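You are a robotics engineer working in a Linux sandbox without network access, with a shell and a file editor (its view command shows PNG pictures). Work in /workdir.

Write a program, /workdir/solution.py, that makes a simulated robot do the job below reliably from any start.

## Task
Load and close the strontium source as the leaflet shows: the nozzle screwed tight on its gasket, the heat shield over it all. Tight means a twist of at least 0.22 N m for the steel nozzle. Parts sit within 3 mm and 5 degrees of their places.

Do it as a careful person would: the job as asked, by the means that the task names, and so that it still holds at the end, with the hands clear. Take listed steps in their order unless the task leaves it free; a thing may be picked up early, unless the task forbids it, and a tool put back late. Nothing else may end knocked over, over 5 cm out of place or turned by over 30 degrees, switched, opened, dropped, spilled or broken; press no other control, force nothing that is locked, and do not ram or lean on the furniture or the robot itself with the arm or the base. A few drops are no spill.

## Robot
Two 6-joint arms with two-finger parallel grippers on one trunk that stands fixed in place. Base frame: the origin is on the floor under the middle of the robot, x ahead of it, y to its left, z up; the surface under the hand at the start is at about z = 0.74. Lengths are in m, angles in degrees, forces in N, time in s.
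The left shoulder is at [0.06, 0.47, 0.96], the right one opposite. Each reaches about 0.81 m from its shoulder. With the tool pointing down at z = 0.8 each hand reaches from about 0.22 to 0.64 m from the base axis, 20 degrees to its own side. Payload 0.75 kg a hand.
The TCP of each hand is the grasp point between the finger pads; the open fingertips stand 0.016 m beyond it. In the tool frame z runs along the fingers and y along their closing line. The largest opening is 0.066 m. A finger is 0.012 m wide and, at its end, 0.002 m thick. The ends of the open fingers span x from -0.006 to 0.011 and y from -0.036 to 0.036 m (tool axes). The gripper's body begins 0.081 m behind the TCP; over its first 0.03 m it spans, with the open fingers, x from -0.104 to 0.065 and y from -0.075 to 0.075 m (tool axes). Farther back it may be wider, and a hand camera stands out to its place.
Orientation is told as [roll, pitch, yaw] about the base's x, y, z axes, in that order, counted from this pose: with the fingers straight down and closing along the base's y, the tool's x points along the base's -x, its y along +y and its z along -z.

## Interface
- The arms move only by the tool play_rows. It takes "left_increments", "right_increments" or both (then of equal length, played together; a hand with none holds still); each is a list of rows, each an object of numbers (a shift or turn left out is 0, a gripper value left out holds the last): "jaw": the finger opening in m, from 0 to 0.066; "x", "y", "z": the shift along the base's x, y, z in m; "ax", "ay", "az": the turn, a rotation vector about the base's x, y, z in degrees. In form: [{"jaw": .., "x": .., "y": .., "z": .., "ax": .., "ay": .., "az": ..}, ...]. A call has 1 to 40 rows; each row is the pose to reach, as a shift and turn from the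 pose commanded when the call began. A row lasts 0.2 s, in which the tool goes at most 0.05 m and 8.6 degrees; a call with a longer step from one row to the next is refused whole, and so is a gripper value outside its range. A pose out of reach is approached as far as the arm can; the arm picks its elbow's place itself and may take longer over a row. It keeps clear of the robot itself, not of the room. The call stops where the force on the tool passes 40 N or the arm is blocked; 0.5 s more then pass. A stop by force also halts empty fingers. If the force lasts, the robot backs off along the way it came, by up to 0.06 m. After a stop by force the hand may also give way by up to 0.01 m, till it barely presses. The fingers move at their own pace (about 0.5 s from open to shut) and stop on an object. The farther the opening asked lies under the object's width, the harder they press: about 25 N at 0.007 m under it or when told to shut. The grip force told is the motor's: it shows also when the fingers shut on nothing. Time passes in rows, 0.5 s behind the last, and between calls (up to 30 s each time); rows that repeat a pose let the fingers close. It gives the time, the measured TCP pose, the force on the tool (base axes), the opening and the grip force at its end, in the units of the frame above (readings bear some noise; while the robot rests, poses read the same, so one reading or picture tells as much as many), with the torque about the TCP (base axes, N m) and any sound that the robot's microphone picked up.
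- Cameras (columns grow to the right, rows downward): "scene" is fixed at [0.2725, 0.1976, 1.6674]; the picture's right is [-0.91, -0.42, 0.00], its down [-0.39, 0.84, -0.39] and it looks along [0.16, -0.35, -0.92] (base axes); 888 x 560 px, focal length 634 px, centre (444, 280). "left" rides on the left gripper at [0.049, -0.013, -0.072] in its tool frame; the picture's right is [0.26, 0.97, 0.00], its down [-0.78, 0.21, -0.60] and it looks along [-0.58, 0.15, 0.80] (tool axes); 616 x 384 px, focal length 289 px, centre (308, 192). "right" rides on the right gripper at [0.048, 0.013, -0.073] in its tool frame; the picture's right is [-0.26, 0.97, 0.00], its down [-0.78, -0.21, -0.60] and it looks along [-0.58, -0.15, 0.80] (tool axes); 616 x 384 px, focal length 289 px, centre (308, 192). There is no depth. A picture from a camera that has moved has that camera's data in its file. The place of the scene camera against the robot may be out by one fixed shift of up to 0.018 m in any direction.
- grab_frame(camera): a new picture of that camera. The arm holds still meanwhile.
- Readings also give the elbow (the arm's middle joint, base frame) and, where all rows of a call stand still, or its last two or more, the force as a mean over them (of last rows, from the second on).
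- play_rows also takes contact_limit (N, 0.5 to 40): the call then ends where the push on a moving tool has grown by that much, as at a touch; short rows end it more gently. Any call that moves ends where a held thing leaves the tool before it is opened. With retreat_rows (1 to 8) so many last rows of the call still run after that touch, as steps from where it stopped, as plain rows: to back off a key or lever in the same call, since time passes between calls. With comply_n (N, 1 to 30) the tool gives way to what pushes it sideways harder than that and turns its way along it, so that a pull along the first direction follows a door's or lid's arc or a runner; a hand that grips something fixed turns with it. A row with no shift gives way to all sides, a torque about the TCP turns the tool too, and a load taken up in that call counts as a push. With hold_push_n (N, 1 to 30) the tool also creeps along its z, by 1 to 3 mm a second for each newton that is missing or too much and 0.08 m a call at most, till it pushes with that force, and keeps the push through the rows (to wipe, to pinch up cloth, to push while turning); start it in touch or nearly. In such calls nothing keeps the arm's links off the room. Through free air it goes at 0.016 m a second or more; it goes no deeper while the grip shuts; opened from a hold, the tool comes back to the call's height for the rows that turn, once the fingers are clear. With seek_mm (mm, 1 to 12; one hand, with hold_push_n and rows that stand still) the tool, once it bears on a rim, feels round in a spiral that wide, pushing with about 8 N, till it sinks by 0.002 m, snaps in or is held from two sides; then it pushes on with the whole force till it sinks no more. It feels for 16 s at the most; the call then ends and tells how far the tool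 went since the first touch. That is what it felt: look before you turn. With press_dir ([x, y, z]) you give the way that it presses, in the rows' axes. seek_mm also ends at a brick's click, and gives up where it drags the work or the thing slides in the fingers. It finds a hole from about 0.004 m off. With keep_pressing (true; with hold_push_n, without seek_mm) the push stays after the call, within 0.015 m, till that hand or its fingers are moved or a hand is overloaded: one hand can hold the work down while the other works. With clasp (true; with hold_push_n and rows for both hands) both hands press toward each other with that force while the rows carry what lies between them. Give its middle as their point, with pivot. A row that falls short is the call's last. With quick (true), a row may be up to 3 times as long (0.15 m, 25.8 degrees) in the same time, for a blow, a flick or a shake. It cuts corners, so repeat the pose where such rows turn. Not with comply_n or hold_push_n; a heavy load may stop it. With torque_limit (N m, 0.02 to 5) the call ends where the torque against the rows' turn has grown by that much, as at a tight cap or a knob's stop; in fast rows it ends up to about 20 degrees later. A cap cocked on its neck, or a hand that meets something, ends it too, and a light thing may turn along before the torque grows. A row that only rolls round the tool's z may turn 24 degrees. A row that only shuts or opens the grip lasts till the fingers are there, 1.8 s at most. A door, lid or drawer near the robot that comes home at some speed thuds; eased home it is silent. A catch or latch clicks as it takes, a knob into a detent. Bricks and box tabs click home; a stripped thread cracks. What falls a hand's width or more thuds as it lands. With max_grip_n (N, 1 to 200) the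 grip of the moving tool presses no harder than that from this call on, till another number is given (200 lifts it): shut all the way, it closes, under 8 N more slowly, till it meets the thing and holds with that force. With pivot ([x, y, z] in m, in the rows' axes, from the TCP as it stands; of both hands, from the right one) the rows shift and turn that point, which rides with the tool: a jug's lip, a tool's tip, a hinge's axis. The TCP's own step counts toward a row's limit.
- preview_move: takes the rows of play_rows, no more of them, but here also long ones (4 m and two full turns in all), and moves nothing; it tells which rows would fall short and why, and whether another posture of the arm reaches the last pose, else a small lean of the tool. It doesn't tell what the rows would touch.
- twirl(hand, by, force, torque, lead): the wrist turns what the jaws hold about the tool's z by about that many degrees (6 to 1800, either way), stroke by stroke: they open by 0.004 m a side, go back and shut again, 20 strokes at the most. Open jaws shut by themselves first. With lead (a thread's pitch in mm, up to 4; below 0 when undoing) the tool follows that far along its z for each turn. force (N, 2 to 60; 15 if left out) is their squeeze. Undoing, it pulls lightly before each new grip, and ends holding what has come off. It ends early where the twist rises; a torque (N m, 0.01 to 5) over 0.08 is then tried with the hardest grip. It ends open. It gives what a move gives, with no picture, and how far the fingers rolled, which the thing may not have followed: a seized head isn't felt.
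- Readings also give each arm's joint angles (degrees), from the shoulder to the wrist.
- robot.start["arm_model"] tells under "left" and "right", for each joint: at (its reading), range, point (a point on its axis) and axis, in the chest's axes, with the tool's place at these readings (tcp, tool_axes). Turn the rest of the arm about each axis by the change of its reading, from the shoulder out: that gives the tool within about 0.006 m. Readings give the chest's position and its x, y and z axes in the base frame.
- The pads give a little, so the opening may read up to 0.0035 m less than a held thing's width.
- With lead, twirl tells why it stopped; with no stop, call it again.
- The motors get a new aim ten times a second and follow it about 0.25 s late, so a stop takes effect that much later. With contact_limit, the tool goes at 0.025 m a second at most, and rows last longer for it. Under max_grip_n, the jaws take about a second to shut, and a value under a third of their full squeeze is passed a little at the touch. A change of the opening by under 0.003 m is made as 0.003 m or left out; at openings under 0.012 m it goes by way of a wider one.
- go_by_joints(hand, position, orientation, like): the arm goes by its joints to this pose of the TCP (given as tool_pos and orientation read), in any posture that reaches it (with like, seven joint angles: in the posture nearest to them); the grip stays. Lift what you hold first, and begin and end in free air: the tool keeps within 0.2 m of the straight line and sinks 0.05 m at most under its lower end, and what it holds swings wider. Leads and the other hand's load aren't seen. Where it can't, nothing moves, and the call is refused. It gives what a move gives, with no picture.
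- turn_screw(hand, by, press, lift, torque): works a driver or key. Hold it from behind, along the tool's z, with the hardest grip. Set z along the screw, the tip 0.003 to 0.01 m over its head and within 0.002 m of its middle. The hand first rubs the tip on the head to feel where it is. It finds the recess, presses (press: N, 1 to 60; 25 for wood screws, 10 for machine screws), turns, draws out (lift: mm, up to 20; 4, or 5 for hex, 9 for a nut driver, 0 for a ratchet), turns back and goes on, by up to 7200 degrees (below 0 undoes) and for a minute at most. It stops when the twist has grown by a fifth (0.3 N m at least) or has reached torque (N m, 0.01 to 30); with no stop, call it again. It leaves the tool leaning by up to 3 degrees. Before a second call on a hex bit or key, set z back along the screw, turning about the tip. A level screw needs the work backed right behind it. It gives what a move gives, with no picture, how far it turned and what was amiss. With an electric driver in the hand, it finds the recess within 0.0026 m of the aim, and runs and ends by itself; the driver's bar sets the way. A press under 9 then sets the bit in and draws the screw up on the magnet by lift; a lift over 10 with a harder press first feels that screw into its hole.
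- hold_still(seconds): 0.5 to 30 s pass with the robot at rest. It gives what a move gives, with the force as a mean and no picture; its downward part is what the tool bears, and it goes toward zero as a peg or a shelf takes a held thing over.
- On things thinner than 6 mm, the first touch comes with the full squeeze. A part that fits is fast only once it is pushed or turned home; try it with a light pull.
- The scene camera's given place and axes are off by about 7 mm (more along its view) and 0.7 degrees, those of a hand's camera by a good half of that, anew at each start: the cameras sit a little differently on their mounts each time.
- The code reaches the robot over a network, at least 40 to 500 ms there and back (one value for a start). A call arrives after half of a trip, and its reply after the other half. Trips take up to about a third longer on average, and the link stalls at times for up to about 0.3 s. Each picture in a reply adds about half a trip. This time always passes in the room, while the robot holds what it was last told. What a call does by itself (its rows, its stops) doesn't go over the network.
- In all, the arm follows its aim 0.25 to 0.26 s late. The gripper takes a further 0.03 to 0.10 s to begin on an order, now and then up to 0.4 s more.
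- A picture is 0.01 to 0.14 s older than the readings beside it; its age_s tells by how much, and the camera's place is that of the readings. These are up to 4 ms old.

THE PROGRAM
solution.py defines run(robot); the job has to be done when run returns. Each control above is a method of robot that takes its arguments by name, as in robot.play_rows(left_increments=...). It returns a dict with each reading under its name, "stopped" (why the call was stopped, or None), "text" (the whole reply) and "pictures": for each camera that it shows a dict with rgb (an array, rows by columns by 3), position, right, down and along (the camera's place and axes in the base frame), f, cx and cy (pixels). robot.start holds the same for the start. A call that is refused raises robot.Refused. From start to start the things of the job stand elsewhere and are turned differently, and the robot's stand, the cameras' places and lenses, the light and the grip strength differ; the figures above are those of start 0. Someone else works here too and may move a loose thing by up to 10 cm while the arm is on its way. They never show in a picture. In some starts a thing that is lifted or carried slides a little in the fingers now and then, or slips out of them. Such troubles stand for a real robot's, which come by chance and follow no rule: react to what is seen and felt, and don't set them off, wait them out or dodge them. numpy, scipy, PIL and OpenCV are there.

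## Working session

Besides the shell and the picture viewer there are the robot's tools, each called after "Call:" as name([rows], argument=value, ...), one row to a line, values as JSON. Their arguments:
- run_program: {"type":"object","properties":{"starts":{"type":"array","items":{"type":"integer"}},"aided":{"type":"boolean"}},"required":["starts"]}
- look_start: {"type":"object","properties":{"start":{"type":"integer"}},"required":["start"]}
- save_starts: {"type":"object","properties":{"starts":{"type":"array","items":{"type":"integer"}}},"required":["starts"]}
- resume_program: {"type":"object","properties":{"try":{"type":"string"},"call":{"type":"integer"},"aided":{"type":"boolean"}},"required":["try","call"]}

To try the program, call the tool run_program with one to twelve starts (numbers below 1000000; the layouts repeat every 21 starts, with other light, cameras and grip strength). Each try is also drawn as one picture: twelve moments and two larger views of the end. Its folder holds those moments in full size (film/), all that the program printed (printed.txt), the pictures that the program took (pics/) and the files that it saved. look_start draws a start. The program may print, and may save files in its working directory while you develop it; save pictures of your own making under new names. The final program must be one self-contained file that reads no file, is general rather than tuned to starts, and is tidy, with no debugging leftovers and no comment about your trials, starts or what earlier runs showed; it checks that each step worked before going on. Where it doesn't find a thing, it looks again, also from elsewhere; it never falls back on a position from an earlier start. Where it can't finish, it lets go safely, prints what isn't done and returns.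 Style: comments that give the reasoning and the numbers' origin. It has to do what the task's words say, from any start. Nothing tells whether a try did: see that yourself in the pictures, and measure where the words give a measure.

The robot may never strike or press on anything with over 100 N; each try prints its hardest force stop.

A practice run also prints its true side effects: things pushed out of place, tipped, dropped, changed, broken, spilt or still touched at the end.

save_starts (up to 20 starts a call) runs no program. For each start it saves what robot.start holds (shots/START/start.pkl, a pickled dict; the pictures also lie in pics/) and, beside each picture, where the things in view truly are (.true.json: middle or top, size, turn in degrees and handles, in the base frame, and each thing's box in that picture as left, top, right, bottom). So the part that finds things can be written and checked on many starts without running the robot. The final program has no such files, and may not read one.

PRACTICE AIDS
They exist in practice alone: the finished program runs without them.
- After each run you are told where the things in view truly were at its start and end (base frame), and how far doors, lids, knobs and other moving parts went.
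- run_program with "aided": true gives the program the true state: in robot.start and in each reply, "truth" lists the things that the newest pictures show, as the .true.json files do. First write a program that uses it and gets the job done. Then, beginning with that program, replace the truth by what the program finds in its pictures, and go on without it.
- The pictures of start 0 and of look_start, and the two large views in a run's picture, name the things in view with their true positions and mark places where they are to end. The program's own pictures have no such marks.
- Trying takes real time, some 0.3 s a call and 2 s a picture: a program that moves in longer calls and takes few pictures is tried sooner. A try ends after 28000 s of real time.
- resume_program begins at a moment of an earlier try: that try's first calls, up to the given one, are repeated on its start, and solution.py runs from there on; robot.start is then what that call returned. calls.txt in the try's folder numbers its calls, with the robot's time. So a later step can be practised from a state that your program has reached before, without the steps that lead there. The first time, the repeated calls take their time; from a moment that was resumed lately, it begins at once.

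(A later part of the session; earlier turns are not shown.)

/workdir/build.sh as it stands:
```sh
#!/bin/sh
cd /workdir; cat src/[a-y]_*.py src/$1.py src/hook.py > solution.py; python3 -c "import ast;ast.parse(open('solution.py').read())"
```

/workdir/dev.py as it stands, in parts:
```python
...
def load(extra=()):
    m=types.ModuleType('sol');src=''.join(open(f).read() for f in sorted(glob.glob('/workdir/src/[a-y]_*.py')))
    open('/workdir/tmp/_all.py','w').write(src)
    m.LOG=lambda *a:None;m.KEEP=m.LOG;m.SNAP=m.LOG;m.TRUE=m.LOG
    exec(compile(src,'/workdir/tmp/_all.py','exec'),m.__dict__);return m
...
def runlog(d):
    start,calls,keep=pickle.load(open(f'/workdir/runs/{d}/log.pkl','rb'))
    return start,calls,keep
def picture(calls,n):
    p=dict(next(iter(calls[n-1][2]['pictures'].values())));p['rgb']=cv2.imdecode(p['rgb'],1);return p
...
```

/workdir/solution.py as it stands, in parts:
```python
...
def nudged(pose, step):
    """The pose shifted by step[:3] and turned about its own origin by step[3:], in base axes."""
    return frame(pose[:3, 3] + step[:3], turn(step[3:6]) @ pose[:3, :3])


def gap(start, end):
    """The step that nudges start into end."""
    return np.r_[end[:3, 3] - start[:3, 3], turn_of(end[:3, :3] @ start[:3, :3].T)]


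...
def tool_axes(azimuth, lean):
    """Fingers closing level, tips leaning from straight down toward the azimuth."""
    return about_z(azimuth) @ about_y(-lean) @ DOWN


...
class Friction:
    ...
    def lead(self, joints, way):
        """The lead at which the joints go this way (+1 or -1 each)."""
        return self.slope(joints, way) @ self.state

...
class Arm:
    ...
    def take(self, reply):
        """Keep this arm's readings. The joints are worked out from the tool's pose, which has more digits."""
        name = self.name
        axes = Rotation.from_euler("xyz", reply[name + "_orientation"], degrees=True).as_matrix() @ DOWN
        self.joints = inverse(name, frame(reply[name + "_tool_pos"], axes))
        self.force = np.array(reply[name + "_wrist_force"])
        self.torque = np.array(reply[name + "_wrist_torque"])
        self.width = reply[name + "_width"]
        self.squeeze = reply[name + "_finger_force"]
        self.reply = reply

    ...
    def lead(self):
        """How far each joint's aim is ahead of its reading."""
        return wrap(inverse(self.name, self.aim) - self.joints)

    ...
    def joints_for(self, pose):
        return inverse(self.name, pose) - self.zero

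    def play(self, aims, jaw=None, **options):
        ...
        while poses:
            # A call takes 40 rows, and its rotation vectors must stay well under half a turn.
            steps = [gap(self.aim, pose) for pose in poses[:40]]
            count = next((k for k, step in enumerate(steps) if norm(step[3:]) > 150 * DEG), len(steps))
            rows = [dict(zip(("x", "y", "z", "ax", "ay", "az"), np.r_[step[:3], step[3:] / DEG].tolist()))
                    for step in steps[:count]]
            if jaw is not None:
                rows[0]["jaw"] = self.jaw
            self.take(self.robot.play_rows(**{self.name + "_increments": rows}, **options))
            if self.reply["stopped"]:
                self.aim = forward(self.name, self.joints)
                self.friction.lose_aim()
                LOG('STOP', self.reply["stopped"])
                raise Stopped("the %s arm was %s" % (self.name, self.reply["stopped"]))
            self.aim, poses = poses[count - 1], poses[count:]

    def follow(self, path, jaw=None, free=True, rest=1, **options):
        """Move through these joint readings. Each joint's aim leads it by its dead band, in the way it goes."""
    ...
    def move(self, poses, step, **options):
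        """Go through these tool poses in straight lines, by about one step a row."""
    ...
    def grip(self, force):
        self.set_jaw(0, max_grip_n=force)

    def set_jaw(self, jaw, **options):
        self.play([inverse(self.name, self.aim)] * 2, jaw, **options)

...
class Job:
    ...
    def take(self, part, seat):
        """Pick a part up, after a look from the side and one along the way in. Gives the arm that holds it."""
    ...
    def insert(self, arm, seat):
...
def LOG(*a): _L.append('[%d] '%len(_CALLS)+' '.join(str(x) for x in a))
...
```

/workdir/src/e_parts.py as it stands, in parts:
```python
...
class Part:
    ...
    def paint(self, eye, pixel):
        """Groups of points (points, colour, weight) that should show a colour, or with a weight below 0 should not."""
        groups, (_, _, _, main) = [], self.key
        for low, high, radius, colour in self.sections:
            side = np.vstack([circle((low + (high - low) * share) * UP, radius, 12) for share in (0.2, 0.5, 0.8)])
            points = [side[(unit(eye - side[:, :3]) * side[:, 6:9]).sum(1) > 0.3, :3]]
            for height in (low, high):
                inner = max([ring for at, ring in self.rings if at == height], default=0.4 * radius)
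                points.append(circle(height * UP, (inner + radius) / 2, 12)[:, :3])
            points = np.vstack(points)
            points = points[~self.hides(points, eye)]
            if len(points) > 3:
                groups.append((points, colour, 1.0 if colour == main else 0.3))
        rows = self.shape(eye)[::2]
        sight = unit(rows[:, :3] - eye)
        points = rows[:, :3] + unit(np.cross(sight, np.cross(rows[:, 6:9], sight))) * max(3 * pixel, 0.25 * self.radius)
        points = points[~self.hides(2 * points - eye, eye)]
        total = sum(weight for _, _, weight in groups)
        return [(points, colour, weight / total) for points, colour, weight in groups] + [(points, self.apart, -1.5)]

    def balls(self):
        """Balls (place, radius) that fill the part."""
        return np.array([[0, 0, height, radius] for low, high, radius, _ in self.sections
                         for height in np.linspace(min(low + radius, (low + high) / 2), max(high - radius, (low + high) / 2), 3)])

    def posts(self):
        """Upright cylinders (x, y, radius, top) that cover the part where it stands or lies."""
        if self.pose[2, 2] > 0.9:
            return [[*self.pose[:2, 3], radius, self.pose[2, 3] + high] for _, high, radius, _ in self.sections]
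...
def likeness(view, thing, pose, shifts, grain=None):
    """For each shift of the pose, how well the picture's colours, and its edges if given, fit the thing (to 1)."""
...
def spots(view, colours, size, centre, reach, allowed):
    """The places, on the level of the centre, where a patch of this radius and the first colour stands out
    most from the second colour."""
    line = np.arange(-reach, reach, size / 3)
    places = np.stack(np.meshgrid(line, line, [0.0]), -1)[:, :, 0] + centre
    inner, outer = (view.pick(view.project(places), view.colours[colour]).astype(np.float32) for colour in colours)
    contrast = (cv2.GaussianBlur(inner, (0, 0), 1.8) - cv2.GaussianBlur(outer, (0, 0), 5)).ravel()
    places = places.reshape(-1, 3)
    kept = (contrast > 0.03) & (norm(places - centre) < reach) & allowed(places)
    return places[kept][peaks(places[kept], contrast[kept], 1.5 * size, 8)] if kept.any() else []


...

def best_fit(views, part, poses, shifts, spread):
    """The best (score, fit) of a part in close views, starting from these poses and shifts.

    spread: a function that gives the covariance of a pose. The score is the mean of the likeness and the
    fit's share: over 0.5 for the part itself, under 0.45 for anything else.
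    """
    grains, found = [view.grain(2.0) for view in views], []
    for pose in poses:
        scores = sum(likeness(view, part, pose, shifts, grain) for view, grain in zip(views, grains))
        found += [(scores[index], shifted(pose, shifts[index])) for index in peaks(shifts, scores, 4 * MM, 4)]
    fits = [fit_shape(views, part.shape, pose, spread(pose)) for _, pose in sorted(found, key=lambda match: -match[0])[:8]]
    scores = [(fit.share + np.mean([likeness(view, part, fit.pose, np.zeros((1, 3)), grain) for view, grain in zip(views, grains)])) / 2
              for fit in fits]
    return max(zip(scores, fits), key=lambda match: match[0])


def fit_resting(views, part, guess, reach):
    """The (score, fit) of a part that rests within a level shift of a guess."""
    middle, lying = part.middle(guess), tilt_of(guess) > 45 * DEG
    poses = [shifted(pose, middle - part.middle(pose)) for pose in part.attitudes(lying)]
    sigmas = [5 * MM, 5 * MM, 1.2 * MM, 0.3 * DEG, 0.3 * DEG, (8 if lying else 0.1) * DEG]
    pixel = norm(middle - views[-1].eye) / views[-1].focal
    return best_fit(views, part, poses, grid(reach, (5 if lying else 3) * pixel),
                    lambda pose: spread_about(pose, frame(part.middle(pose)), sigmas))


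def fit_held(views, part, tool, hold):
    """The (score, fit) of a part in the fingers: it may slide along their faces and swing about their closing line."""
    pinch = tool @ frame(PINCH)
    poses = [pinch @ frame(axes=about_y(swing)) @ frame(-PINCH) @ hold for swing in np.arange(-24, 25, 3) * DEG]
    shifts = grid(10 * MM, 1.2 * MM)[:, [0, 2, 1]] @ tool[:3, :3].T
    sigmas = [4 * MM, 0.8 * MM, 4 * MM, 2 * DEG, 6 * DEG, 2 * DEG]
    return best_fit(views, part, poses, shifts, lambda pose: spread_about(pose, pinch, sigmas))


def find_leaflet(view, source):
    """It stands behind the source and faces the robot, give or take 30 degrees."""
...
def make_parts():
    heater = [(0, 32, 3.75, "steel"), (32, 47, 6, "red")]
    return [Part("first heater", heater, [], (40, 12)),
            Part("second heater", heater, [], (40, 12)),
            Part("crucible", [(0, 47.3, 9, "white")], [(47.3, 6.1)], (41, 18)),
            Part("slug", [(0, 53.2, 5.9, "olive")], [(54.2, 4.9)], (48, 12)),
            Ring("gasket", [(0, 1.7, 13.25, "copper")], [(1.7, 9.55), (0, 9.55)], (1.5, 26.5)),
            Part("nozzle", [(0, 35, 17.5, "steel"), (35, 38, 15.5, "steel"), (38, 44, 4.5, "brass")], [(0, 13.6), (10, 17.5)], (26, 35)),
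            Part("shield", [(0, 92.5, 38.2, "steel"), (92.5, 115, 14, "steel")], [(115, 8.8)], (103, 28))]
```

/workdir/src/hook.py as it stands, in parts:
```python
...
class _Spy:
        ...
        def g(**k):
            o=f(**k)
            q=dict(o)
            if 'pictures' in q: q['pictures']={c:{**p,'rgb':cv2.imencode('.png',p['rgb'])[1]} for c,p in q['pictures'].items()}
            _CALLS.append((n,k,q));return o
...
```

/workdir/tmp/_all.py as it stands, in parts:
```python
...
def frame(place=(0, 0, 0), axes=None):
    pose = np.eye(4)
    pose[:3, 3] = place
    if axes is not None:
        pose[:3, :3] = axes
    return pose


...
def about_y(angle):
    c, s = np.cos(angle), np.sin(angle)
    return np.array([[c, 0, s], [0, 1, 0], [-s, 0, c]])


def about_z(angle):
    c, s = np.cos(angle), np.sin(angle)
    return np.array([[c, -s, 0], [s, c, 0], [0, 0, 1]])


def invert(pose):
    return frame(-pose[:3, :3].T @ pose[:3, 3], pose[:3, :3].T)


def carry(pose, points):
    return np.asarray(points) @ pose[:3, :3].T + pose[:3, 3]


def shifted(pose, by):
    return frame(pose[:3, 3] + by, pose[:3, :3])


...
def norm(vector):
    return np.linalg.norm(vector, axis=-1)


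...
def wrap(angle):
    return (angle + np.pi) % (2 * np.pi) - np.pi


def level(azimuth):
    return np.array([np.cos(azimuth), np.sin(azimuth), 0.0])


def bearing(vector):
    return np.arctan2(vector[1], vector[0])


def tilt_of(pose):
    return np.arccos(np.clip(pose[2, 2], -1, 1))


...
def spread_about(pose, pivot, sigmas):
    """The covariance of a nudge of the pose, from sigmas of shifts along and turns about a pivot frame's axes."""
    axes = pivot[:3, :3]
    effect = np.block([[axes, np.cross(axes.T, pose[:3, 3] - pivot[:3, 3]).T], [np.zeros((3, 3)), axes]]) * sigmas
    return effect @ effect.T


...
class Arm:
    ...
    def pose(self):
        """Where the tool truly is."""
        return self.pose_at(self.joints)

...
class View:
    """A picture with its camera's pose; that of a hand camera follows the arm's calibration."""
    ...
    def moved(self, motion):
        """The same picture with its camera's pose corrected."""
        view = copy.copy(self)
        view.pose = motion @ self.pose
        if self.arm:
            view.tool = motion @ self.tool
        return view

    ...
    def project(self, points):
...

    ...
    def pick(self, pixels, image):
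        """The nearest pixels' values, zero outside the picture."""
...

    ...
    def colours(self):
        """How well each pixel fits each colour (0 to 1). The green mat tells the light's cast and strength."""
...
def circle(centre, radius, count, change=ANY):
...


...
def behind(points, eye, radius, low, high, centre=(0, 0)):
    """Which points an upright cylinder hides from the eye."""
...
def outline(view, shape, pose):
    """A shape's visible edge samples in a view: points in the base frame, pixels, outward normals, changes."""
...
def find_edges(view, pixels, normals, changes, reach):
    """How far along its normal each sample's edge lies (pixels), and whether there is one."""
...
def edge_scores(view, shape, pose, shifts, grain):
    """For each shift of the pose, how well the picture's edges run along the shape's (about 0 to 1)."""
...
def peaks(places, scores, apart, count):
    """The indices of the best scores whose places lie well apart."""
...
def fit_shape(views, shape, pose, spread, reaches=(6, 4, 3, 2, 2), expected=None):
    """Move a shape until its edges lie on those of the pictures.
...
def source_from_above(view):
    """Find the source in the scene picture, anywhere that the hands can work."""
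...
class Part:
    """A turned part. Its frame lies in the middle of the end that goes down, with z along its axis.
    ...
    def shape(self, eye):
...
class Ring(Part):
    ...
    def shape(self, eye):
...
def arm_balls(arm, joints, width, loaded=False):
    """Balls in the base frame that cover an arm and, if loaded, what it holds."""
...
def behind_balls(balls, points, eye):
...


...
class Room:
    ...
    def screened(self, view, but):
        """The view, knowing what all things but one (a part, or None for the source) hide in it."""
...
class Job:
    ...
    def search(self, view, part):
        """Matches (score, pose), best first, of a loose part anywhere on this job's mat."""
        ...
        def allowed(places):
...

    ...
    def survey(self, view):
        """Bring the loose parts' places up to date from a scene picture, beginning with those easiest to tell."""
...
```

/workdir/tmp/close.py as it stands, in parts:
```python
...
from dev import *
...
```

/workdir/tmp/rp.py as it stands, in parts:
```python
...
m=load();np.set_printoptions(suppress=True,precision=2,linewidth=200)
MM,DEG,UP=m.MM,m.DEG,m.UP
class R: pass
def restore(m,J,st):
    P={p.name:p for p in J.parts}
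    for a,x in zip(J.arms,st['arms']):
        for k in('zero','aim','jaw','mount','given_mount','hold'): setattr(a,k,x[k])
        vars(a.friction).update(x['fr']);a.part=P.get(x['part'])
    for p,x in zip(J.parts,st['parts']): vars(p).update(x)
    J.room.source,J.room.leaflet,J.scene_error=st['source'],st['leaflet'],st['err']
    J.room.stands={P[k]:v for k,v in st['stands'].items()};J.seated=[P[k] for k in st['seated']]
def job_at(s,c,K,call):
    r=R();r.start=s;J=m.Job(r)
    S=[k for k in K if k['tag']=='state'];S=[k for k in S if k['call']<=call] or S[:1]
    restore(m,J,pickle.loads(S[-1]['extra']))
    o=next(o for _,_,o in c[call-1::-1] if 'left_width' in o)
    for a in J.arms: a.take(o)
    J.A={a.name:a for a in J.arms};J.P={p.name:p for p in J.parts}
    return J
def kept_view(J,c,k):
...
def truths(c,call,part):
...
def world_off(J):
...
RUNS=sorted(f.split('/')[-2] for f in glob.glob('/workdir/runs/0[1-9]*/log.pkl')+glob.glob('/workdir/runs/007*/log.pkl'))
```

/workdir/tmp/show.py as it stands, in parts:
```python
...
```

```bash
cd /workdir && python3 - <<'E'
import re
p='src/e_parts.py';s=open(p).read()
s=s.replace('''    inner, outer = (view.pick(view.project(places), view.colours[colour]).astype(np.float32) for colour in colours)
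    contrast = (cv2.GaussianBlur(inner, (0, 0), 1.8) - cv2.GaussianBlur(outer, (0, 0), 5)).ravel()
    places = places.reshape(-1, 3)
    kept = (contrast > 0.03) & (norm(places - centre) < reach) & allowed(places)
    return places[kept][peaks(places[kept], contrast[kept], 1.5 * size, 8)] if kept.any() else []
''','''    inner, outer = (view.pick(view.project(places), view.colours[colour]).astype(np.float32) for colour in colours)
    contrast = (cv2.GaussianBlur((inner + outer) / 2, (0, 0), 1.8) - cv2.GaussianBlur(outer, (0, 0), 5)).ravel()
    places = places.reshape(-1, 3)
    kept = (contrast > 0.03) & (norm(places - centre) < reach) & allowed(places)
    return places[kept][peaks(places[kept], contrast[kept], 1.5 * size, 12)] if kept.any() else []
''')
s=s.replace('''        total = sum(weight for _, _, weight in groups)
        return [(points, colour, weight / total) for points, colour, weight in groups] + [(points, self.apart, -1.5)]
''','''        total = sum(weight for _, _, weight in groups)
        groups = [(points, colour, weight / total) for points, colour, weight in groups] + [(points, self.apart, -1.5)]
        # Only the brass tip tells the nozzle's two ends apart: it must show at one, and not at the other.
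        for low, high, radius, colour in self.sections:
            if colour == "brass":
                for weight, heights in ((1, np.linspace(low, high, 3)), (-1, self.key[1] - np.linspace(low, high, 3))):
                    points = np.vstack([circle(height * UP, 0.6 * radius, 6)[:, :3] for height in heights])
                    shown = ~behind(points, eye, self.key[2], *self.key[:2])
                    groups.append((points[shown], colour, 0.7 * weight * shown.mean()))
        return groups
''')
open(p,'w').write(s)
E
cat > tmp/b_scene.py <<'E'
from rp import *
import json
def check(J,v,T,tag,B=None):
    t0=time.time();out=[]
    for p in J.parts:
        if p not in J.seated: p.pose=None
    J.survey(v);dt=time.time()-t0
    for p in J.parts:
        if p in J.seated: continue
        ts=[t for t in T if t['name'].endswith(p.name.split()[-1])];vis=[t for t in ts if B is None or not m.behind_balls(B,np.array([t['centre']]),v.eye)[0]]
        dist=lambda P:min([m.norm((np.array(t['centre'])-m.carry(P,p.length/2*UP))[:2]) for t in ts],default=9)
        d=dist(p.pose) if p.pose is not None else 9;fl=''
        if p is J.nozzle and d<.035:
            a=m.wrap(m.bearing(p.pose[:3,2])-ts[0]['yaw']*DEG)/DEG;fl='a%d'%a if abs(a)>25 else ''
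        other=max([sc for sc,P in J.search(v,p) if dist(P)>.04],default=0)
        out.append('%s %s'%(p.name[:3],('%.2f/%.2f%s'%(p.score,other,fl) if d<.035 else ('WRONG%.2f'%p.score if p.pose is not None else 'MISS')+('' if len(vis)>=1+('heater' in p.name) else '(hid)'))))
    print(tag,' | '.join(out),'%.1fs'%dt,flush=True)
if sys.argv[1]=='runs':
    for d in RUNS:
        s,c,K=runlog(d)
        if not any(k['tag']=='state' for k in K): continue
        n0=next(k['call'] for k in K if k['tag']=='state');J=job_at(s,c,K,n0);n=next(i+1 for i in range(n0,len(c)) if c[i][0]=='grab_frame' and c[i][1]['camera']=='scene')
        check(J,m.View(picture(c,n)).moved(m.frame(J.scene_error)),[t for t in c[n-1][2]['truth'] if 'centre' in t],d)
else:
  for i in range(int(sys.argv[1]),40,2):
    s=pickle.load(open(f'/workdir/shots/{i}/start.pkl','rb'));v=m.View(s['pictures']['scene']);J=m.Job(types.SimpleNamespace(start=s));room=J.room
    T=[t for t in json.load(open(f'/workdir/shots/{i}/pics/000_scene.true.json'))['things'] if 'centre' in t]
    room.source,sc=m.source_from_above(v)
    if sc<.5: continue
    room.leaflet=m.find_leaflet(v,room.source)[1]
    B=np.vstack([m.arm_balls(a,a.joints,.066) for a in J.arms]);B[:,3]+=.01
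    check(J,v,T,i,B)
E
cd tmp; (python3 b_scene.py runs > o1.txt 2>&1; python3 b_scene.py 0 > o2.txt 2>&1) & python3 b_scene.py 1 > o3.txt 2>&1; wait; cat o1.txt o2.txt o3.txt
```

```text
Still running in the background as job /tmp/bash_jobs.1000/f0ec2574715c (pid 4764).
```

```bash
cat /tmp/bash_jobs.1000/f0ec2574715c/stdout | sed 's/ | /|/g; s/0\././g'
```

```text
007_start11 fir .66/.02|sec .57/.02|cru .68/.32|slu .49/.00|gas .92/.13|noz .82/.37a-179|shi .68/.25 11.1s
007_start14 fir .67/.05|sec .44/.05|cru .80/.35|slu .53/.00|gas .93/.18|noz .72/.27a173|shi .63/.26 8.5s
007_start16 fir .53/.02|sec .43/.02|cru .82/.33|slu .42/.00|gas .92/.14|noz .57/.38a-167|shi .71/.26 8.3s
007_start2 fir .52/.14|sec .45/.14|cru .66/.19|slu .55/.00|gas .69/.09|noz .67/.32a174|shi .59/.26 9.6s
007_start4 fir .77/.08|sec .73/.08|cru .75/.36|slu .42/.00|gas .92/.05|noz .62/.31a176|shi .51/.22 9.3s
007_start6 fir .45/.03|sec .45/.03|cru .81/.30|slu .51/.00|gas .93/.14|noz .46/.41|shi .56/.29 8.8s
010_start11 fir .66/.02|sec .58/.02|cru .68/.32|slu .49/.00|gas .92/.13|noz .82/.37a-179|shi .68/.25 8.1s
010_start14 fir .67/.05|sec .44/.05|cru .80/.35|slu .53/.00|gas .93/.18|noz .72/.27a173|shi .63/.26 8.0s
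010_start16 fir .53/.02|sec .43/.02|cru .82/.33|slu .42/.00|gas .92/.14|noz .57/.38a-167|shi .71/.26 8.4s
010_start2 fir .52/.14|sec .45/.14|cru .66/.14|slu .55/.00|gas .69/.10|noz .67/.32a174|shi .60/.26 8.1s
010_start4 fir .77/.08|sec .74/.08|cru .75/.36|slu .42/.00|gas .92/.04|noz .62/.31a176|shi .51/.22 8.3s
010_start6 fir .45/.03|sec .45/.03|cru .81/.30|slu .51/.00|gas .93/.13|noz .46/.41|shi .56/.29 8.3s
0 fir .74/.04|sec .53/.04|cru WRONG.16(hid)|slu .40/.00|gas .91/.28|noz .45/.09a-171|shi WRONG.31 1.2s
2 fir .52/.14|sec .44/.14|cru .65/.13|slu .53/.00|gas .58/.09|noz .64/.17a174|shi .60/.26 9.9s
4 fir .75/.08|sec .72/.08|cru .75/.38|slu WRONG.19(hid)|gas .92/.09|noz .55/.32a176|shi WRONG.22(hid) 1.9s
6 fir .43/.01|sec .44/.01|cru .78/.06|slu .52/.00|gas .93/.15|noz WRONG.31(hid)|shi .53/.24 9.7s
8 fir .65/.04|sec MISS(hid)|cru .86/.23|slu .58/.00|gas .93/.11|noz .54/.34a-171|shi .77/.29 9.9s
10 fir .65/-.01|sec .62/-.01|cru .84/.09|slu .38/.00|gas WRONG.19(hid)|noz .84/.18a-174|shi .49/.07 9.2s
12 fir .72/.13|sec WRONG.22|cru .52/.20|slu WRONG.04(hid)|gas .87/.08|noz .60/.10a-173|shi WRONG.26(hid) 9.6s
14 fir .43/.00|sec MISS(hid)|cru .78/.35|slu WRONG.01(hid)|gas .93/.18|noz WRONG.27(hid)|shi WRONG.33(hid) 9.9s
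16 fir .57/.03|sec .44/.03|cru .83/.34|slu .44/.00|gas .91/.14|noz .54/.38a-167|shi .64/.25 9.0s
18 fir .82/.04|sec .74/.04|cru .88/.16|slu WRONG.01(hid)|gas .93/.09|noz .78/.34a176|shi .52/.28 8.0s
20 fir .54/.00|sec .48/.00|cru WRONG.22(hid)|slu .48/.00|gas .94/.20|noz WRONG.17|shi .53/.13 8.0s
22 fir .75/.01|sec .55/.01|cru WRONG.25(hid)|slu .26/.00|gas .59/.23|noz WRONG.31|shi .62/.21 8.1s
24 fir .60/.06|sec .63/.06|cru .76/.29|slu .67/.00|gas WRONG.17(hid)|noz WRONG.29|shi .66/.22 8.2s
26 fir .60/.04|sec MISS(hid)|cru WRONG.17(hid)|slu WRONG.14(hid)|gas .92/.32|noz WRONG.26|shi .55/.31 8.3s
28 fir .63/.05|sec .63/.05|cru MISS|slu WRONG.10|gas .79/.21|noz WRONG.42|shi .56/.23 9.2s
30 fir .57/.05|sec .55/.05|cru .51/.02|slu .39/.00|gas MISS|noz WRONG.13(hid)|shi WRONG.27 8.9s
32 fir .48/.02|sec .21/.02|cru .76/.16|slu WRONG.27|gas .91/.18|noz .42/.39a-179|shi .56/.16 8.9s
34 fir .70/-.13|sec .56/-.13|cru MISS(hid)|slu .63/.00|gas .94/.19|noz WRONG.34|shi WRONG.25(hid) 9.1s
36 fir .60/.05|sec .40/.05|cru WRONG.16(hid)|slu .67/.00|gas .93/.12|noz .79/.36a173|shi .25/.21 8.8s
38 fir .44/.00|sec WRONG.23(hid)|cru .76/.34|slu WRONG.00(hid)|gas .92/.13|noz WRONG.38(hid)|shi .73/.40 9.3s
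3 fir .53/.01|sec .53/.01|cru .82/.18|slu WRONG-.04(hid)|gas .90/.23|noz .42/.36a45|shi .77/.27 1.4s
5 fir .43/.04|sec MISS(hid)|cru WRONG.30(hid)|slu .64/.00|gas .86/.18|noz .46/.24|shi .77/.18 9.8s
7 fir .54/-.05|sec .52/-.05|cru .74/.27|slu WRONG.07(hid)|gas .79/.51|noz .50/.37a-176|shi .66/.25 8.1s
9 fir .63/.04|sec WRONG.18(hid)|cru .66/.20|slu .55/.00|gas .91/.50|noz WRONG.21(hid)|shi .37/.16 9.1s
11 fir .67/.01|sec .57/.01|cru .70/.32|slu WRONG.09(hid)|gas .92/.11|noz .74/.33a-179|shi .67/.37 8.5s
13 fir .47/.00|sec MISS(hid)|cru WRONG.23(hid)|slu .34/.00|gas .88/.26|noz .48/.46a87|shi .41/.17 8.0s
15 fir .59/.14|sec .57/.14|cru .86/.12|slu .41/.00|gas WRONG.17(hid)|noz .72/.24a-171|shi .74/.22 8.1s
17 fir .45/-.01|sec MISS(hid)|cru .79/.37|slu .49/.00|gas .61/.05|noz WRONG.37(hid)|shi .67/.21 8.5s
19 fir .63/.03|sec .55/.03|cru .81/.31|slu WRONG.22(hid)|gas .91/.12|noz .50/.34a171|shi .79/.24 9.2s
21 fir .85/.02|sec .56/.02|cru WRONG.21(hid)|slu .56/.00|gas .85/.14|noz .37/.37a-171|shi WRONG.21 7.9s
23 fir .47/.10|sec .47/.10|cru .71/.26|slu .42/.00|gas .88/.09|noz WRONG.29|shi .57/.32 9.4s
25 fir .67/.02|sec .64/.02|cru .78/.37|slu WRONG.02|gas .77/.16|noz WRONG.40(hid)|shi WRONG.22 9.4s
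27 fir .48/.00|sec .36/.00|cru WRONG.39(hid)|slu WRONG.01(hid)|gas .83/.13|noz .43/.38|shi WRONG.24(hid) 9.5s
29 fir .59/.04|sec .52/.04|cru .68/.19|slu .37/.00|gas .92/.18|noz .41/.27|shi .58/.28 8.8s
31 fir .56/.05|sec .53/.05|cru .77/.31|slu .42/.00|gas WRONG.25(hid)|noz .80/.19a-174|shi .41/.14 9.1s
33 fir .58/.00|sec .61/.00|cru .64/.26|slu WRONG.10(hid)|gas WRONG.18|noz .47/.30a-173|shi WRONG.33(hid) 9.4s
37 fir .69/-.01|sec .39/-.01|cru .79/.32|slu WRONG.05(hid)|gas .61/.17|noz .47/.42a-167|shi .59/.24 8.7s
39 fir .68/.07|sec .59/.07|cru .87/.11|slu .43/.00|gas .94/.25|noz WRONG.33(hid)|shi .78/.24 9.0s
```

```bash
cd /workdir && cat > tmp/mk_held.py <<'E'
from rp import *
D=[]
for d in RUNS:
    if not d.startswith(tuple(sys.argv[1:])): continue
    s,c,K=runlog(d);H=[k for k in K if k['tag']=='held']
    for k1,k2 in zip(H[::2],H[1::2]):
        J=job_at(s,c,K,k2['call']);p=J.P[k2['extra'][0]];T=truths(c,k2['call'],p);arm=J.A[k2['arm']]
        if not T: continue
        off=world_off(J);v=kept_view(J,c,k2);pinch=m.carry(arm.pose,m.PINCH)
        t=min(T,key=lambda t:round(m.norm(np.array(t['centre'])-off-pinch),2))
        D.append(dict(run=d,k=(k1,k2),centre=np.array(t['centre'])-off,tilt=t['tilt'],fit=k2['extra'][1],tool=arm.pose,name=p.name))
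pickle.dump(D,open('held.pkl','wb'));print(len(D))
E
cat > tmp/b_held.py <<'E'
from rp import *
D=pickle.load(open('held.pkl','rb'));rng=np.random.default_rng(int(sys.argv[1]));amp=float(sys.argv[2]);cur=None;res={}
part=int(sys.argv[3]) if len(sys.argv)>3 else None
def err(p,P,x): return m.norm(m.carry(P,p.length/2*UP)-x['centre'])/MM,abs(m.tilt_of(P)/DEG-x['tilt'])
good={}
for i,x in enumerate(D):
    if part is not None and hash(x['run'][-1].encode()[0]//2)%2!=part: continue
    if cur!=x['run']: cur=x['run'];s,c,K=runlog(cur)
    J=job_at(s,c,K,x['k'][1]['call']);p=J.P[x['name']];arm=J.A[x['k'][1]['arm']];p.pose=None
    V=[kept_view(J,c,k) for k in x['k']]
    e0=err(p,x['fit'],x)
    if e0[0]<3 and e0[1]<4: hold=m.invert(arm.pose)@x['fit']
    else: hold=m.invert(arm.pose)@m.frame(x['centre']-p.length/2*UP)
    if x['tilt']>30: continue
    n=rng.uniform(-1,1,3)*amp
    hold=m.frame([n[0]*6*MM,0,n[1]*6*MM])@m.frame(m.PINCH,m.about_y(n[2]*15*DEG))@m.frame(-m.PINCH)@hold
    arm.part,arm.hold=p,hold;V=[J.room.screened(v,p) for v in V];t0=time.time()
    sc,f=m.fit_held(V,p,arm.pose,hold);e=err(p,f.pose,x);bad=e[0]>2.5 or e[1]>3
    res.setdefault(p.name.split()[-1],[]).append((bad,e[0],e[1],sc,f.share,time.time()-t0))
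    if bad: print('BAD',cur,x['k'][1]['call'],p.name,'err %.1f %.1f (was %.1f %.1f) true tilt %d score %.2f share %.2f n %d'%(*e,*e0,x['tilt'],sc,f.share,f.count),flush=True)
for k,r in res.items():
    r=np.array(r,float);g=r[r[:,0]==0];print(k,len(r),'bad',int(r[:,0].sum()),'err %.2f tilt %.2f'%tuple(g[:,1:3].mean(0)),'score min %.2f share min %.2f med %.2f'%(g[:,3].min(),g[:,4].min(),np.median(g[:,4])),'%.1fs'%r[:,5].mean())
E
python3 - <<'E'
p='src/e_parts.py';s=open(p).read()
old=s[s.index('def best_fit('):s.index('def fit_resting(')]
new='''def best_fit(views, part, poses, shifts, spread, colours=True, cost=lambda poses: 0):
    """The best (score, fit) of a part in close views, starting from these poses and shifts.

    spread: a function that gives the covariance of a pose. colours: whether the part has the mat behind it.
    The score is the mean of the likeness and the fit's share: over 0.5 for the part itself, under 0.45 for anything else.
    """
    grains, found = [view.grain(2.0) for view in views], []

    def liking(pose, shifts):
        return np.mean([likeness(view, part, pose, shifts, grain) if colours else edge_scores(view, part.shape, pose, shifts, grain)
                        for view, grain in zip(views, grains)], axis=0)

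    for pose in poses:
        scores = liking(pose, shifts)
        found += [(scores[index], shifted(pose, shifts[index])) for index in peaks(shifts, scores, 4 * MM, 4)]
    fits = [fit_shape(views, part.shape, pose, spread(pose)) for _, pose in sorted(found, key=lambda match: -match[0])[:8]]
    return max((((fit.share + liking(fit.pose, np.zeros((1, 3)))[0]) / 2, fit) for fit in fits), key=lambda match: match[0])


'''.replace(', cost=lambda poses: 0','')
s=s.replace(old,new)
s=s.replace("return best_fit(views, part, poses, shifts, lambda pose: spread_about(pose, pinch, sigmas))","return best_fit(views, part, poses, shifts, lambda pose: spread_about(pose, pinch, sigmas), colours=False)")
open(p,'w').write(s)
E
cd tmp; python3 mk_held.py 010; python3 b_held.py 0 1 0 > o1.txt 2>&1 & python3 b_held.py 0 1 1 > o2.txt 2>&1; wait; cat o1.txt o2.txt
```

```text
108
heater 19 bad 0 err 0.84 tilt 0.66 score min 0.44 share min 0.55 med 0.66 0.3s
crucible 6 bad 0 err 1.31 tilt 0.32 score min 0.50 share min 0.66 med 0.76 0.4s
slug 24 bad 0 err 1.32 tilt 0.38 score min 0.46 share min 0.54 med 0.74 0.4s
gasket 6 bad 0 err 1.42 tilt 0.71 score min 0.41 share min 0.54 med 0.58 0.3s
nozzle 3 bad 0 err 1.70 tilt 0.58 score min 0.44 share min 0.55 med 0.58 0.6s
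shield 4 bad 0 err 1.66 tilt 0.20 score min 0.53 share min 0.70 med 0.72 0.5s
BAD 010_start6 242 nozzle err 2.5 2.6 (was 3.6 5.9) true tilt 1 score 0.44 share 0.51 n 280
BAD 010_start6 245 nozzle err 2.8 4.6 (was 2.8 4.7) true tilt 8 score 0.46 share 0.60 n 263
BAD 010_start6 248 nozzle err 2.3 3.5 (was 2.3 3.1) true tilt 5 score 0.43 share 0.55 n 268
heater 19 bad 0 err 0.93 tilt 0.49 score min 0.44 share min 0.57 med 0.69 0.3s
crucible 10 bad 0 err 1.42 tilt 0.31 score min 0.49 share min 0.58 med 0.74 0.4s
slug 7 bad 0 err 1.27 tilt 0.31 score min 0.48 share min 0.64 med 0.75 0.4s
gasket 3 bad 0 err 1.44 tilt 1.00 score min 0.45 share min 0.53 med 0.55 0.3s
nozzle 4 bad 3 err 1.88 tilt 2.30 score min 0.42 share min 0.53 med 0.53 0.6s
shield 3 bad 0 err 1.58 tilt 0.22 score min 0.52 share min 0.63 med 0.69 0.5s
```

```bash
cd /workdir && python3 tmp/show.py 010_start6 243 275 150 4 && cp tmp/a.png tmp/a1.png && python3 tmp/show.py 010_start4 321 366 150 4 && python3 - <<'E'
import cv2,numpy as np
L=[cv2.imread('tmp/%s.png'%n) for n in('a1','a')];w=max(a.shape[1] for a in L)
f=lambda i:np.pad(i,((0,0),(0,w-i.shape[1]),(0,0)))
cv2.imwrite('tmp/a.png',np.vstack([f(L[0]),f(L[1])[:325]]))
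E
```

```text
(no output)
```

View /workdir/tmp/a.png

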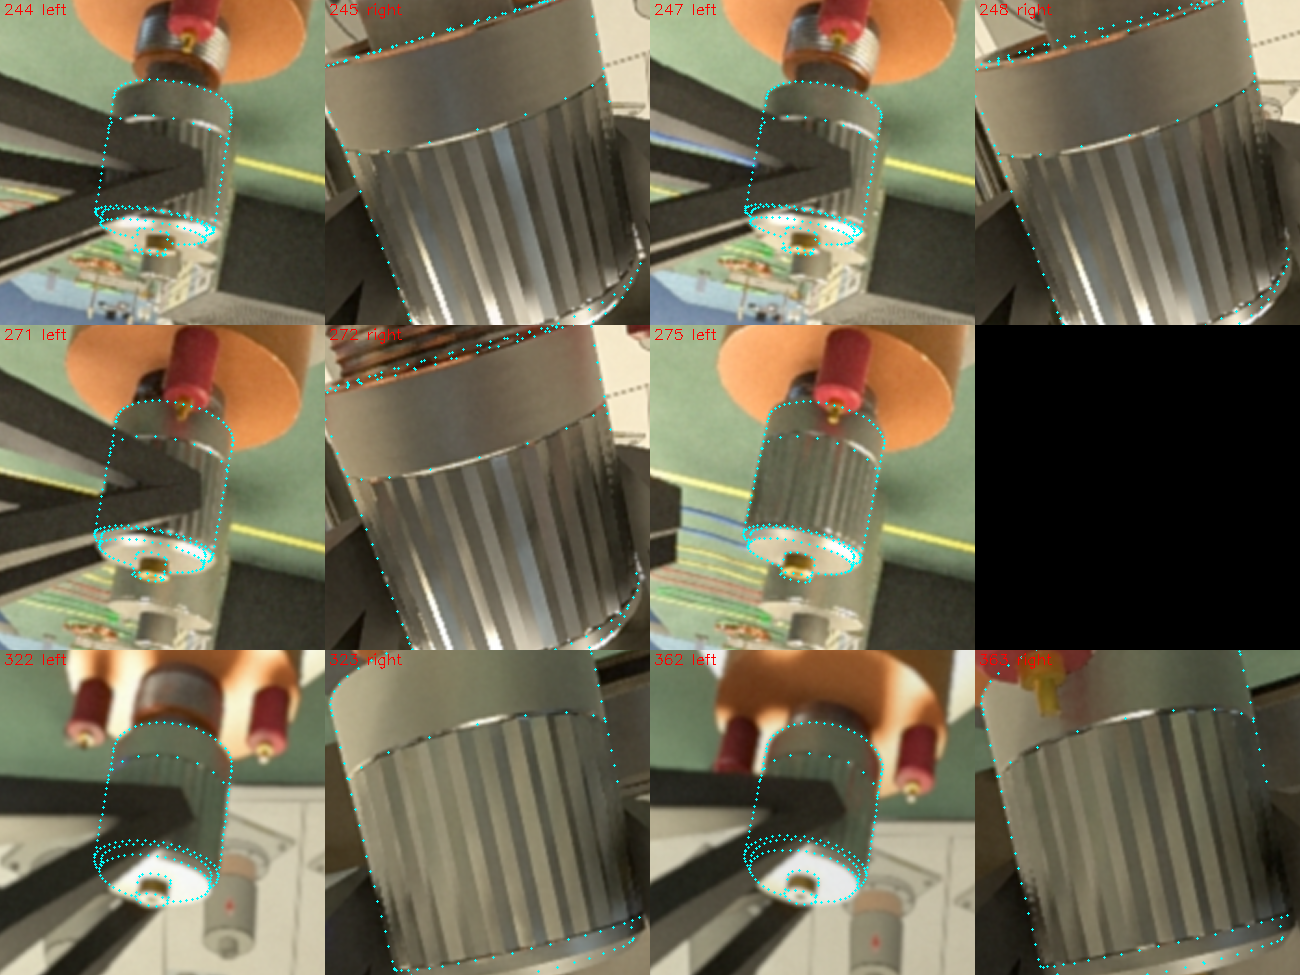

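```bash
cd /workdir && cat > tmp/dims4.py <<'E'
from rp import *
sets=[]
for d in ['010_start4','010_start6','010_start14']:
    s,c,K=runlog(d);H=[k for k in K if k['tag'] in('held','seated','sight') and k['extra'][0]=='nozzle'];i=0;ns=0
    while i<len(H):
        ks=H[i:i+2] if H[i]['tag']=='held' else H[i:i+1];i+=len(ks);k=ks[-1]
        if k['tag']=='seated':
            ns+=1
            if ns not in(1,2,6,10): continue
        if d=='010_start14' and k['call']!=345: continue
        J=job_at(s,c,K,k['call']);p=J.nozzle;p.pose=None;V=[kept_view(J,c,x) for x in ks];V=[J.room.screened(v,p) for v in V]
        sets.append((d,k['call'],k['tag'],V,k['extra'][1],truths(c,k['call'],p),world_off(J)))
def make(x): 
    r0,h1,r1,h2,r2,h3,r3,h4,h0=x
    return m.Part('nozzle',[(0,h1,r0,'steel'),(h1+h0,h2,r1,'steel'),(h3,h4,r3,'brass')],[(0,13.6),(h3,r2)],(26,35))
def score(x,show=False):
    p=make(x);t=0
    for d,n,tag,V,P,T,off in sets:
        f=m.fit_shape(V,p.shape,P,[3*MM]*3+[3*DEG]*3,(4,3,2,2));q=[]
        for v in V:
            pts,px,nr,ch=m.outline(v,p.shape,f.pose)
            if len(pts): o,fd=m.find_edges(v,px,nr,ch,2);q.append(np.exp(-(o/.6)**2)*fd)
        t+=np.concatenate(q).mean()
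        if show: print(d,n,tag,'%.2f'%f.share,'tilt %.1f'%(m.tilt_of(f.pose)/DEG),T and (T[0]['tilt'],((np.array(T[0]['centre'])-off-m.carry(f.pose,.022*UP))/MM)))
    return t/len(sets)
x=np.array([17,10,17.5,35,15.5,38,4.5,44,0.]);best=score(x);print(best)
for st in(.6,.3,.3,.15):
    for i in range(8):
        for sg in(1,-1):
            ok=False
            while True:
                y=x.copy();y[i]+=sg*st;b=score(y)
                if b<=best: break
                x,best,ok=y,b,True
            if ok: break
    print(x,best,flush=True)
score(x,True)
E
cd tmp && time python3 dims4.py
```

```text
0.434263138330803
[17.6 10.  17.5 36.8 15.5 39.2  4.5 44.   0. ] 0.5313326874470441
[17.3 10.  17.5 37.1 15.5 39.2  4.5 44.   0. ] 0.5381878111905669
[17.3 10.3 17.5 37.1 15.5 39.2  4.5 44.   0. ] 0.5446862081508275
[17.3  10.3  17.5  37.1  15.65 39.2   4.35 44.    0.  ] 0.5469450106867415
010_start4 309 sight 0.71 tilt 90.1 (90, array([ 4.75, -0.4 , -2.27]))
010_start4 311 sight 0.75 tilt 90.7 (90, array([ 2.67, -1.8 , -4.31]))
010_start4 320 held 0.66 tilt 0.9 (1, array([ 1.17, -0.43, -0.78]))
010_start4 323 held 0.72 tilt 1.8 (2, array([ 0.25, -0.49, -1.1 ]))
010_start4 363 held 0.69 tilt 0.4 (0, array([ 0.43, -0.17, -1.6 ]))
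010_start4 366 seated 0.72 tilt 0.9 (0, array([ 0.73, -0.27, -2.06]))
010_start4 375 seated 0.80 tilt 0.3 (0, array([-0.32, -0.44, -1.51]))
010_start4 403 seated 0.78 tilt 0.4 (0, array([-0.39, -0.33, -2.02]))
010_start4 430 seated 0.80 tilt 0.3 (0, array([-0.38, -0.41, -1.44]))
010_start6 231 sight 0.62 tilt 88.8 (90, array([ 0.03,  0.58, -2.22]))
010_start6 233 sight 0.76 tilt 90.1 (90, array([ 0.98, -0.67, -3.47]))
010_start6 242 held 0.35 tilt 5.7 (1, array([ 2.12, -1.82, -1.2 ]))
010_start6 245 held 0.63 tilt 5.1 (8, array([-0.06, -0.29, -1.84]))
010_start6 248 held 0.60 tilt 2.4 (5, array([ 0.51, -0.7 , -1.71]))
010_start6 272 held 0.62 tilt 2.9 (4, array([-0.1 , -0.09, -1.47]))
010_start6 275 seated 0.81 tilt 0.9 (0, array([-0.04, -1.38, -2.12]))
010_start6 284 seated 0.82 tilt 0.4 (0, array([ 0.11, -0.37, -1.28]))
010_start6 312 seated 0.85 tilt 0.4 (0, array([ 0.08, -0.43, -1.89]))
010_start6 340 seated 0.85 tilt 0.4 (0, array([ 0.08, -0.31, -1.33]))
010_start14 345 sight 0.85 tilt 88.8 (90, array([ 1.25,  0.57, -2.52]))
real	0m38.302s
user	0m38.110s
sys	0m0.211s
```

```bash
cd /workdir && python3 - <<'E'
p='src/e_parts.py';s=open(p).read()
s=s.replace('''Part("nozzle", [(0, 35, 17.5, "steel"), (35, 38, 15.5, "steel"), (38, 44, 4.5, "brass")], [(0, 13.6), (10, 17.5)], (26, 35)),''',
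'''Part("nozzle", [(0, 37, 17.5, "steel"), (39.2, 44, 4.4, "brass")], [(0, 13.6), (10.3, 17.5), (39.2, 15.6)], (26, 35)),''')
s=s.replace("(-1, self.key[1] - np.linspace(low, high, 3))","(-1, self.key[1] - np.linspace(low, high, 3) + 1 * MM)")
open(p,'w').write(s)
E
cat > tmp/b_sight.py <<'E'
from rp import *
rng=np.random.default_rng(1);res={};half=int(sys.argv[1])
for d in RUNS[half::2]:
    s,c,K=runlog(d)
    if not any(k['tag']=='state' for k in K): continue
    for k in K:
        if k['tag']!='sight' or (len(sys.argv)>2 and k['extra'][0] not in sys.argv[2:]): continue
        J=job_at(s,c,K,k['call']);p=J.P[k['extra'][0]];T=truths(c,k['call'],p);off=world_off(J);P=k['extra'][1]
        t=min(T,key=lambda t:m.norm(np.array(t['centre'])-off-P[:3,3]),default=None)
        if t is None or m.norm(np.array(t['centre'])-off-m.carry(P,p.length/2*UP))>.03: continue
        C=np.array(t['centre'])-off
        G=m.frame(C-p.length/2*UP) if t['tilt']<45 else m.frame(C,m.about_z(t['yaw']*DEG+np.pi)@m.about_y(np.pi/2))@m.frame(-UP*p.length/2)
        if t['tilt']<45: G[2,3]=m.TABLE+{'gasket':.018,'slug':.004}.get(p.name,0)
        else: G[2,3]=m.TABLE+p.radius
        for q in J.parts:
            if q not in J.seated: q.pose=None
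        v=J.room.screened(kept_view(J,c,k),p);t0=time.time()
        sc,f=m.fit_resting([v],p,m.shifted(G,np.r_[rng.uniform(-.014,.014,2),0]),.03)
        e=m.norm(m.carry(f.pose,p.length/2*UP)-C)/MM;a=np.arccos(np.clip(f.pose[:3,2]@G[:3,2],-1,1))/DEG;bad=e>6 or a>10
        neg=m.fit_resting([v],p,m.shifted(G,m.level(rng.uniform(0,7))*(.045+2*p.radius)),.03)[0]
        res.setdefault(p.name.split()[-1],[]).append((bad,e,a,sc,neg,time.time()-t0))
        if bad: print('BAD',d,k['call'],p.name,'%.1f %.0f score %.2f'%(e,a,sc))
for k,r in res.items():
    r=np.array(r,float);g=r[r[:,0]==0];print(k,len(r),'bad',int(r[:,0].sum()),'err %.2f max %.1f ang %.1f'%(g[:,1].mean(),g[:,1].max(),g[:,2].max()),'scores',np.sort(g[:,3])[:4],'neg',np.sort(r[:,4])[-3:],'%.1fs'%r[:,5].mean())
E
cd tmp; python3 b_sight.py 0 > o1.txt 2>&1 & python3 b_sight.py 1 > o2.txt 2>&1; wait; cat o1.txt o2.txt
```

```text
heater 20 bad 0 err 2.20 max 4.1 ang 0.3 scores [0.62 0.63 0.63 0.63] neg [0.05 0.13 0.72] 0.2s
crucible 6 bad 0 err 1.72 max 4.0 ang 0.2 scores [0.54 0.55 0.65 0.67] neg [0.16 0.22 0.34] 0.2s
slug 6 bad 0 err 1.58 max 2.6 ang 0.0 scores [0.49 0.51 0.56 0.63] neg [0.13 0.15 0.17] 0.2s
gasket 4 bad 0 err 4.56 max 5.8 ang 0.1 scores [0.48 0.53 0.85 0.88] neg [0.   0.01 0.01] 0.2s
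nozzle 2 bad 0 err 3.85 max 5.1 ang 0.4 scores [0.56 0.59] neg [0.04 0.14] 1.1s
shield 2 bad 0 err 5.36 max 5.5 ang 0.4 scores [0.68 0.69] neg [0.02 0.1 ] 0.3s
heater 20 bad 0 err 2.20 max 3.7 ang 0.3 scores [0.58 0.6  0.62 0.62] neg [0.04 0.13 0.19] 0.2s
crucible 6 bad 0 err 1.16 max 1.6 ang 0.2 scores [0.61 0.66 0.67 0.67] neg [0.09 0.13 0.17] 0.2s
slug 6 bad 0 err 1.38 max 2.4 ang 0.1 scores [0.51 0.52 0.55 0.62] neg [0.14 0.16 0.21] 0.2s
gasket 4 bad 0 err 2.25 max 2.5 ang 0.1 scores [0.69 0.83 0.83 0.88] neg [0.   0.02 0.06] 0.2s
nozzle 5 bad 0 err 2.69 max 3.5 ang 0.5 scores [0.53 0.77 0.77 0.8 ] neg [0.14 0.16 0.17] 1.1s
shield 2 bad 0 err 2.31 max 2.6 ang 0.2 scores [0.73 0.81] neg [0.01 0.11] 0.3s
```

```bash
cd /workdir && sed -n '325,329p' runs/010_start6/calls.txt | cut -c1-160; cat > mkres.py <<'E'
"""mkres.py RUN CALL BODY: build solution.py that restores the job's state at that call and runs src/BODY.py"""
import sys,base64,zlib,os; sys.path.insert(0,'/workdir/tmp')
from rp import *
d,call,body=sys.argv[1],int(sys.argv[2]),sys.argv[3]
s,c,K=runlog(d);k=[k for k in K if k['tag']=='state' and k['call']<=call][-1];st=pickle.loads(k['extra'])
for n,kw,o in c[k['call']:call]:
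    for a,name in zip(st['arms'],m.SIDE):
        rows=kw.get(name+'_increments')
        if n=='play_rows' and rows:
            r=rows[-1];a['aim']=m.nudged(a['aim'],np.r_[[r[x] for x in 'xyz'],np.array([r['a'+x] for x in 'xyz'])*DEG]);a['jaw']=rows[0].get('jaw',a['jaw'])
            if o['stopped']: a['aim']=m.frame(o[name+'_tool_pos'],m.Rotation.from_euler('xyz',o[name+'_orientation'],degrees=True).as_matrix()@m.DOWN)
s0={k:v for k,v in s.items() if k not in('truth','pictures')};s0['pictures']={n:{**p,'rgb':p['rgb'][:8,:8].copy()} for n,p in s['pictures'].items()}
last={k:v for k,v in next(o for _,_,o in c[call-1::-1] if 'left_width' in o).items() if k not in('truth','pictures')}
src=open('/workdir/tmp/rp.py').read();src=src[src.index('def restore'):src.index('def job_at')]
open('/workdir/src/z_res.py','w').write('\n\nimport pickle,base64,zlib,types\n_S=pickle.loads(zlib.decompress(base64.b64decode(%r)))\n'%base64.b64encode(zlib.compress(pickle.dumps((s0,st,last))))+src+'''
def resumed(robot):
    J=Job(types.SimpleNamespace(start=_S[0]));J.robot=robot;restore(None,J,_S[1])
    for a in J.arms: a.robot=robot;a.take(_S[2])
    robot.start=_S[0]
    return J
'''+open(f'/workdir/src/{body}.py').read())
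os.system('/workdir/build.sh z_res')
E
cat > src/z_exp5.py <<'E'


def run(robot):
    J=resumed(robot);arm=J.arms[1];part=J.nozzle;room=J.room
    part.pose=frame([*room.source[:2,3],room.source[2,3]+8.4*MM])
    base=arm.pose@frame(axes=about_z(-120*DEG));az=bearing(-base[:3,0])
    def tool(angle,height,x): return frame(part.pose[:3,3]+height*UP,tool_axes(az-angle,0))@frame([-x,0,-11*MM])
    def yaw(): return [t['yaw'] for t in arm.reply.get('truth',[]) if t['name'].endswith('steel nozzle')]
    for height,x,a0,pre in((26,4.4,0,30),(26,4.4,15,0),(17,4.4,0,0),(17,4.4,10,0),(17,2,20,0)):
        height*=MM;x*=MM;a=a0*DEG
        arm.move([tool(a+20*DEG,height+10*MM,x),tool(a-5*DEG,height+6*MM,x),tool(a,height,x)],.003,rest=2,jaw=.049)
        arm.grip(200)
        LOG('== grip',height,x,a0,arm.width,arm.squeeze,(gap(tool(a,height,x),arm.pose)/([MM]*3+[DEG]*3)).round(1),yaw())
        if pre:
            arm.follow([arm.joints_for(tool(a+k*5*DEG,height,x)) for k in range(1,pre//5+1)],free=False);a+=pre*DEG
        peak=0
        for k in range(34):
            a+=(1 if k<12 and pre else .5 if k<10 else 1)*DEG
            arm.follow([arm.joints_for(tool(a,height,x))],free=False)
            g=gap(tool(0,height,x),arm.pose);e=gap(tool(-g[5],height,x),arm.pose);tw=arm.torque@arm.pose[:3,2];peak=max(peak,tw)
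            LOG(' cmd %.1f roll %.2f lead %.2f twist %.2f w %.1f sq %.1f'%(a/DEG,-g[5]/DEG,arm.lead[5]/DEG,tw,arm.width/MM,arm.squeeze),(e[:3]/MM).round(1),yaw(),[l for l in arm.reply['text'].split('\n') if 'sound' in l or 'crack' in l])
            if abs(tw)>.55: break
        arm.follow([arm.joints+np.r_[0,0,0,0,0,-.1*DEG]],free=False)
        arm.set_jaw(.049)
    arm.move([tool(0,24*MM,0)],.003,rest=2)
    r=robot.twirl(hand='right',by=60,force=20,torque=.35,lead=1.5);LOG(r['text'])
E
python3 mkres.py 010_start6 326 z_exp5 && tail -c 300 solution.py
```

```text
325 625.4 s play_rows
326 625.5 s grab_frame
327 630.3 s play_rows
328 631.5 s play_rows
329 633.3 s play_rows
  _CALLS.append((n,k,q));return o
        return g
_run=run
def run(robot):
    try: _run(_Spy(robot))
    except Exception: print(_tb.format_exc()[-200:]);LOG(_tb.format_exc())
    finally:
        open('log.txt','w').write('\n'.join(_L)+'\n');_pk.dump((robot.start,_CALLS,_K),open('log.pkl','wb'))
```

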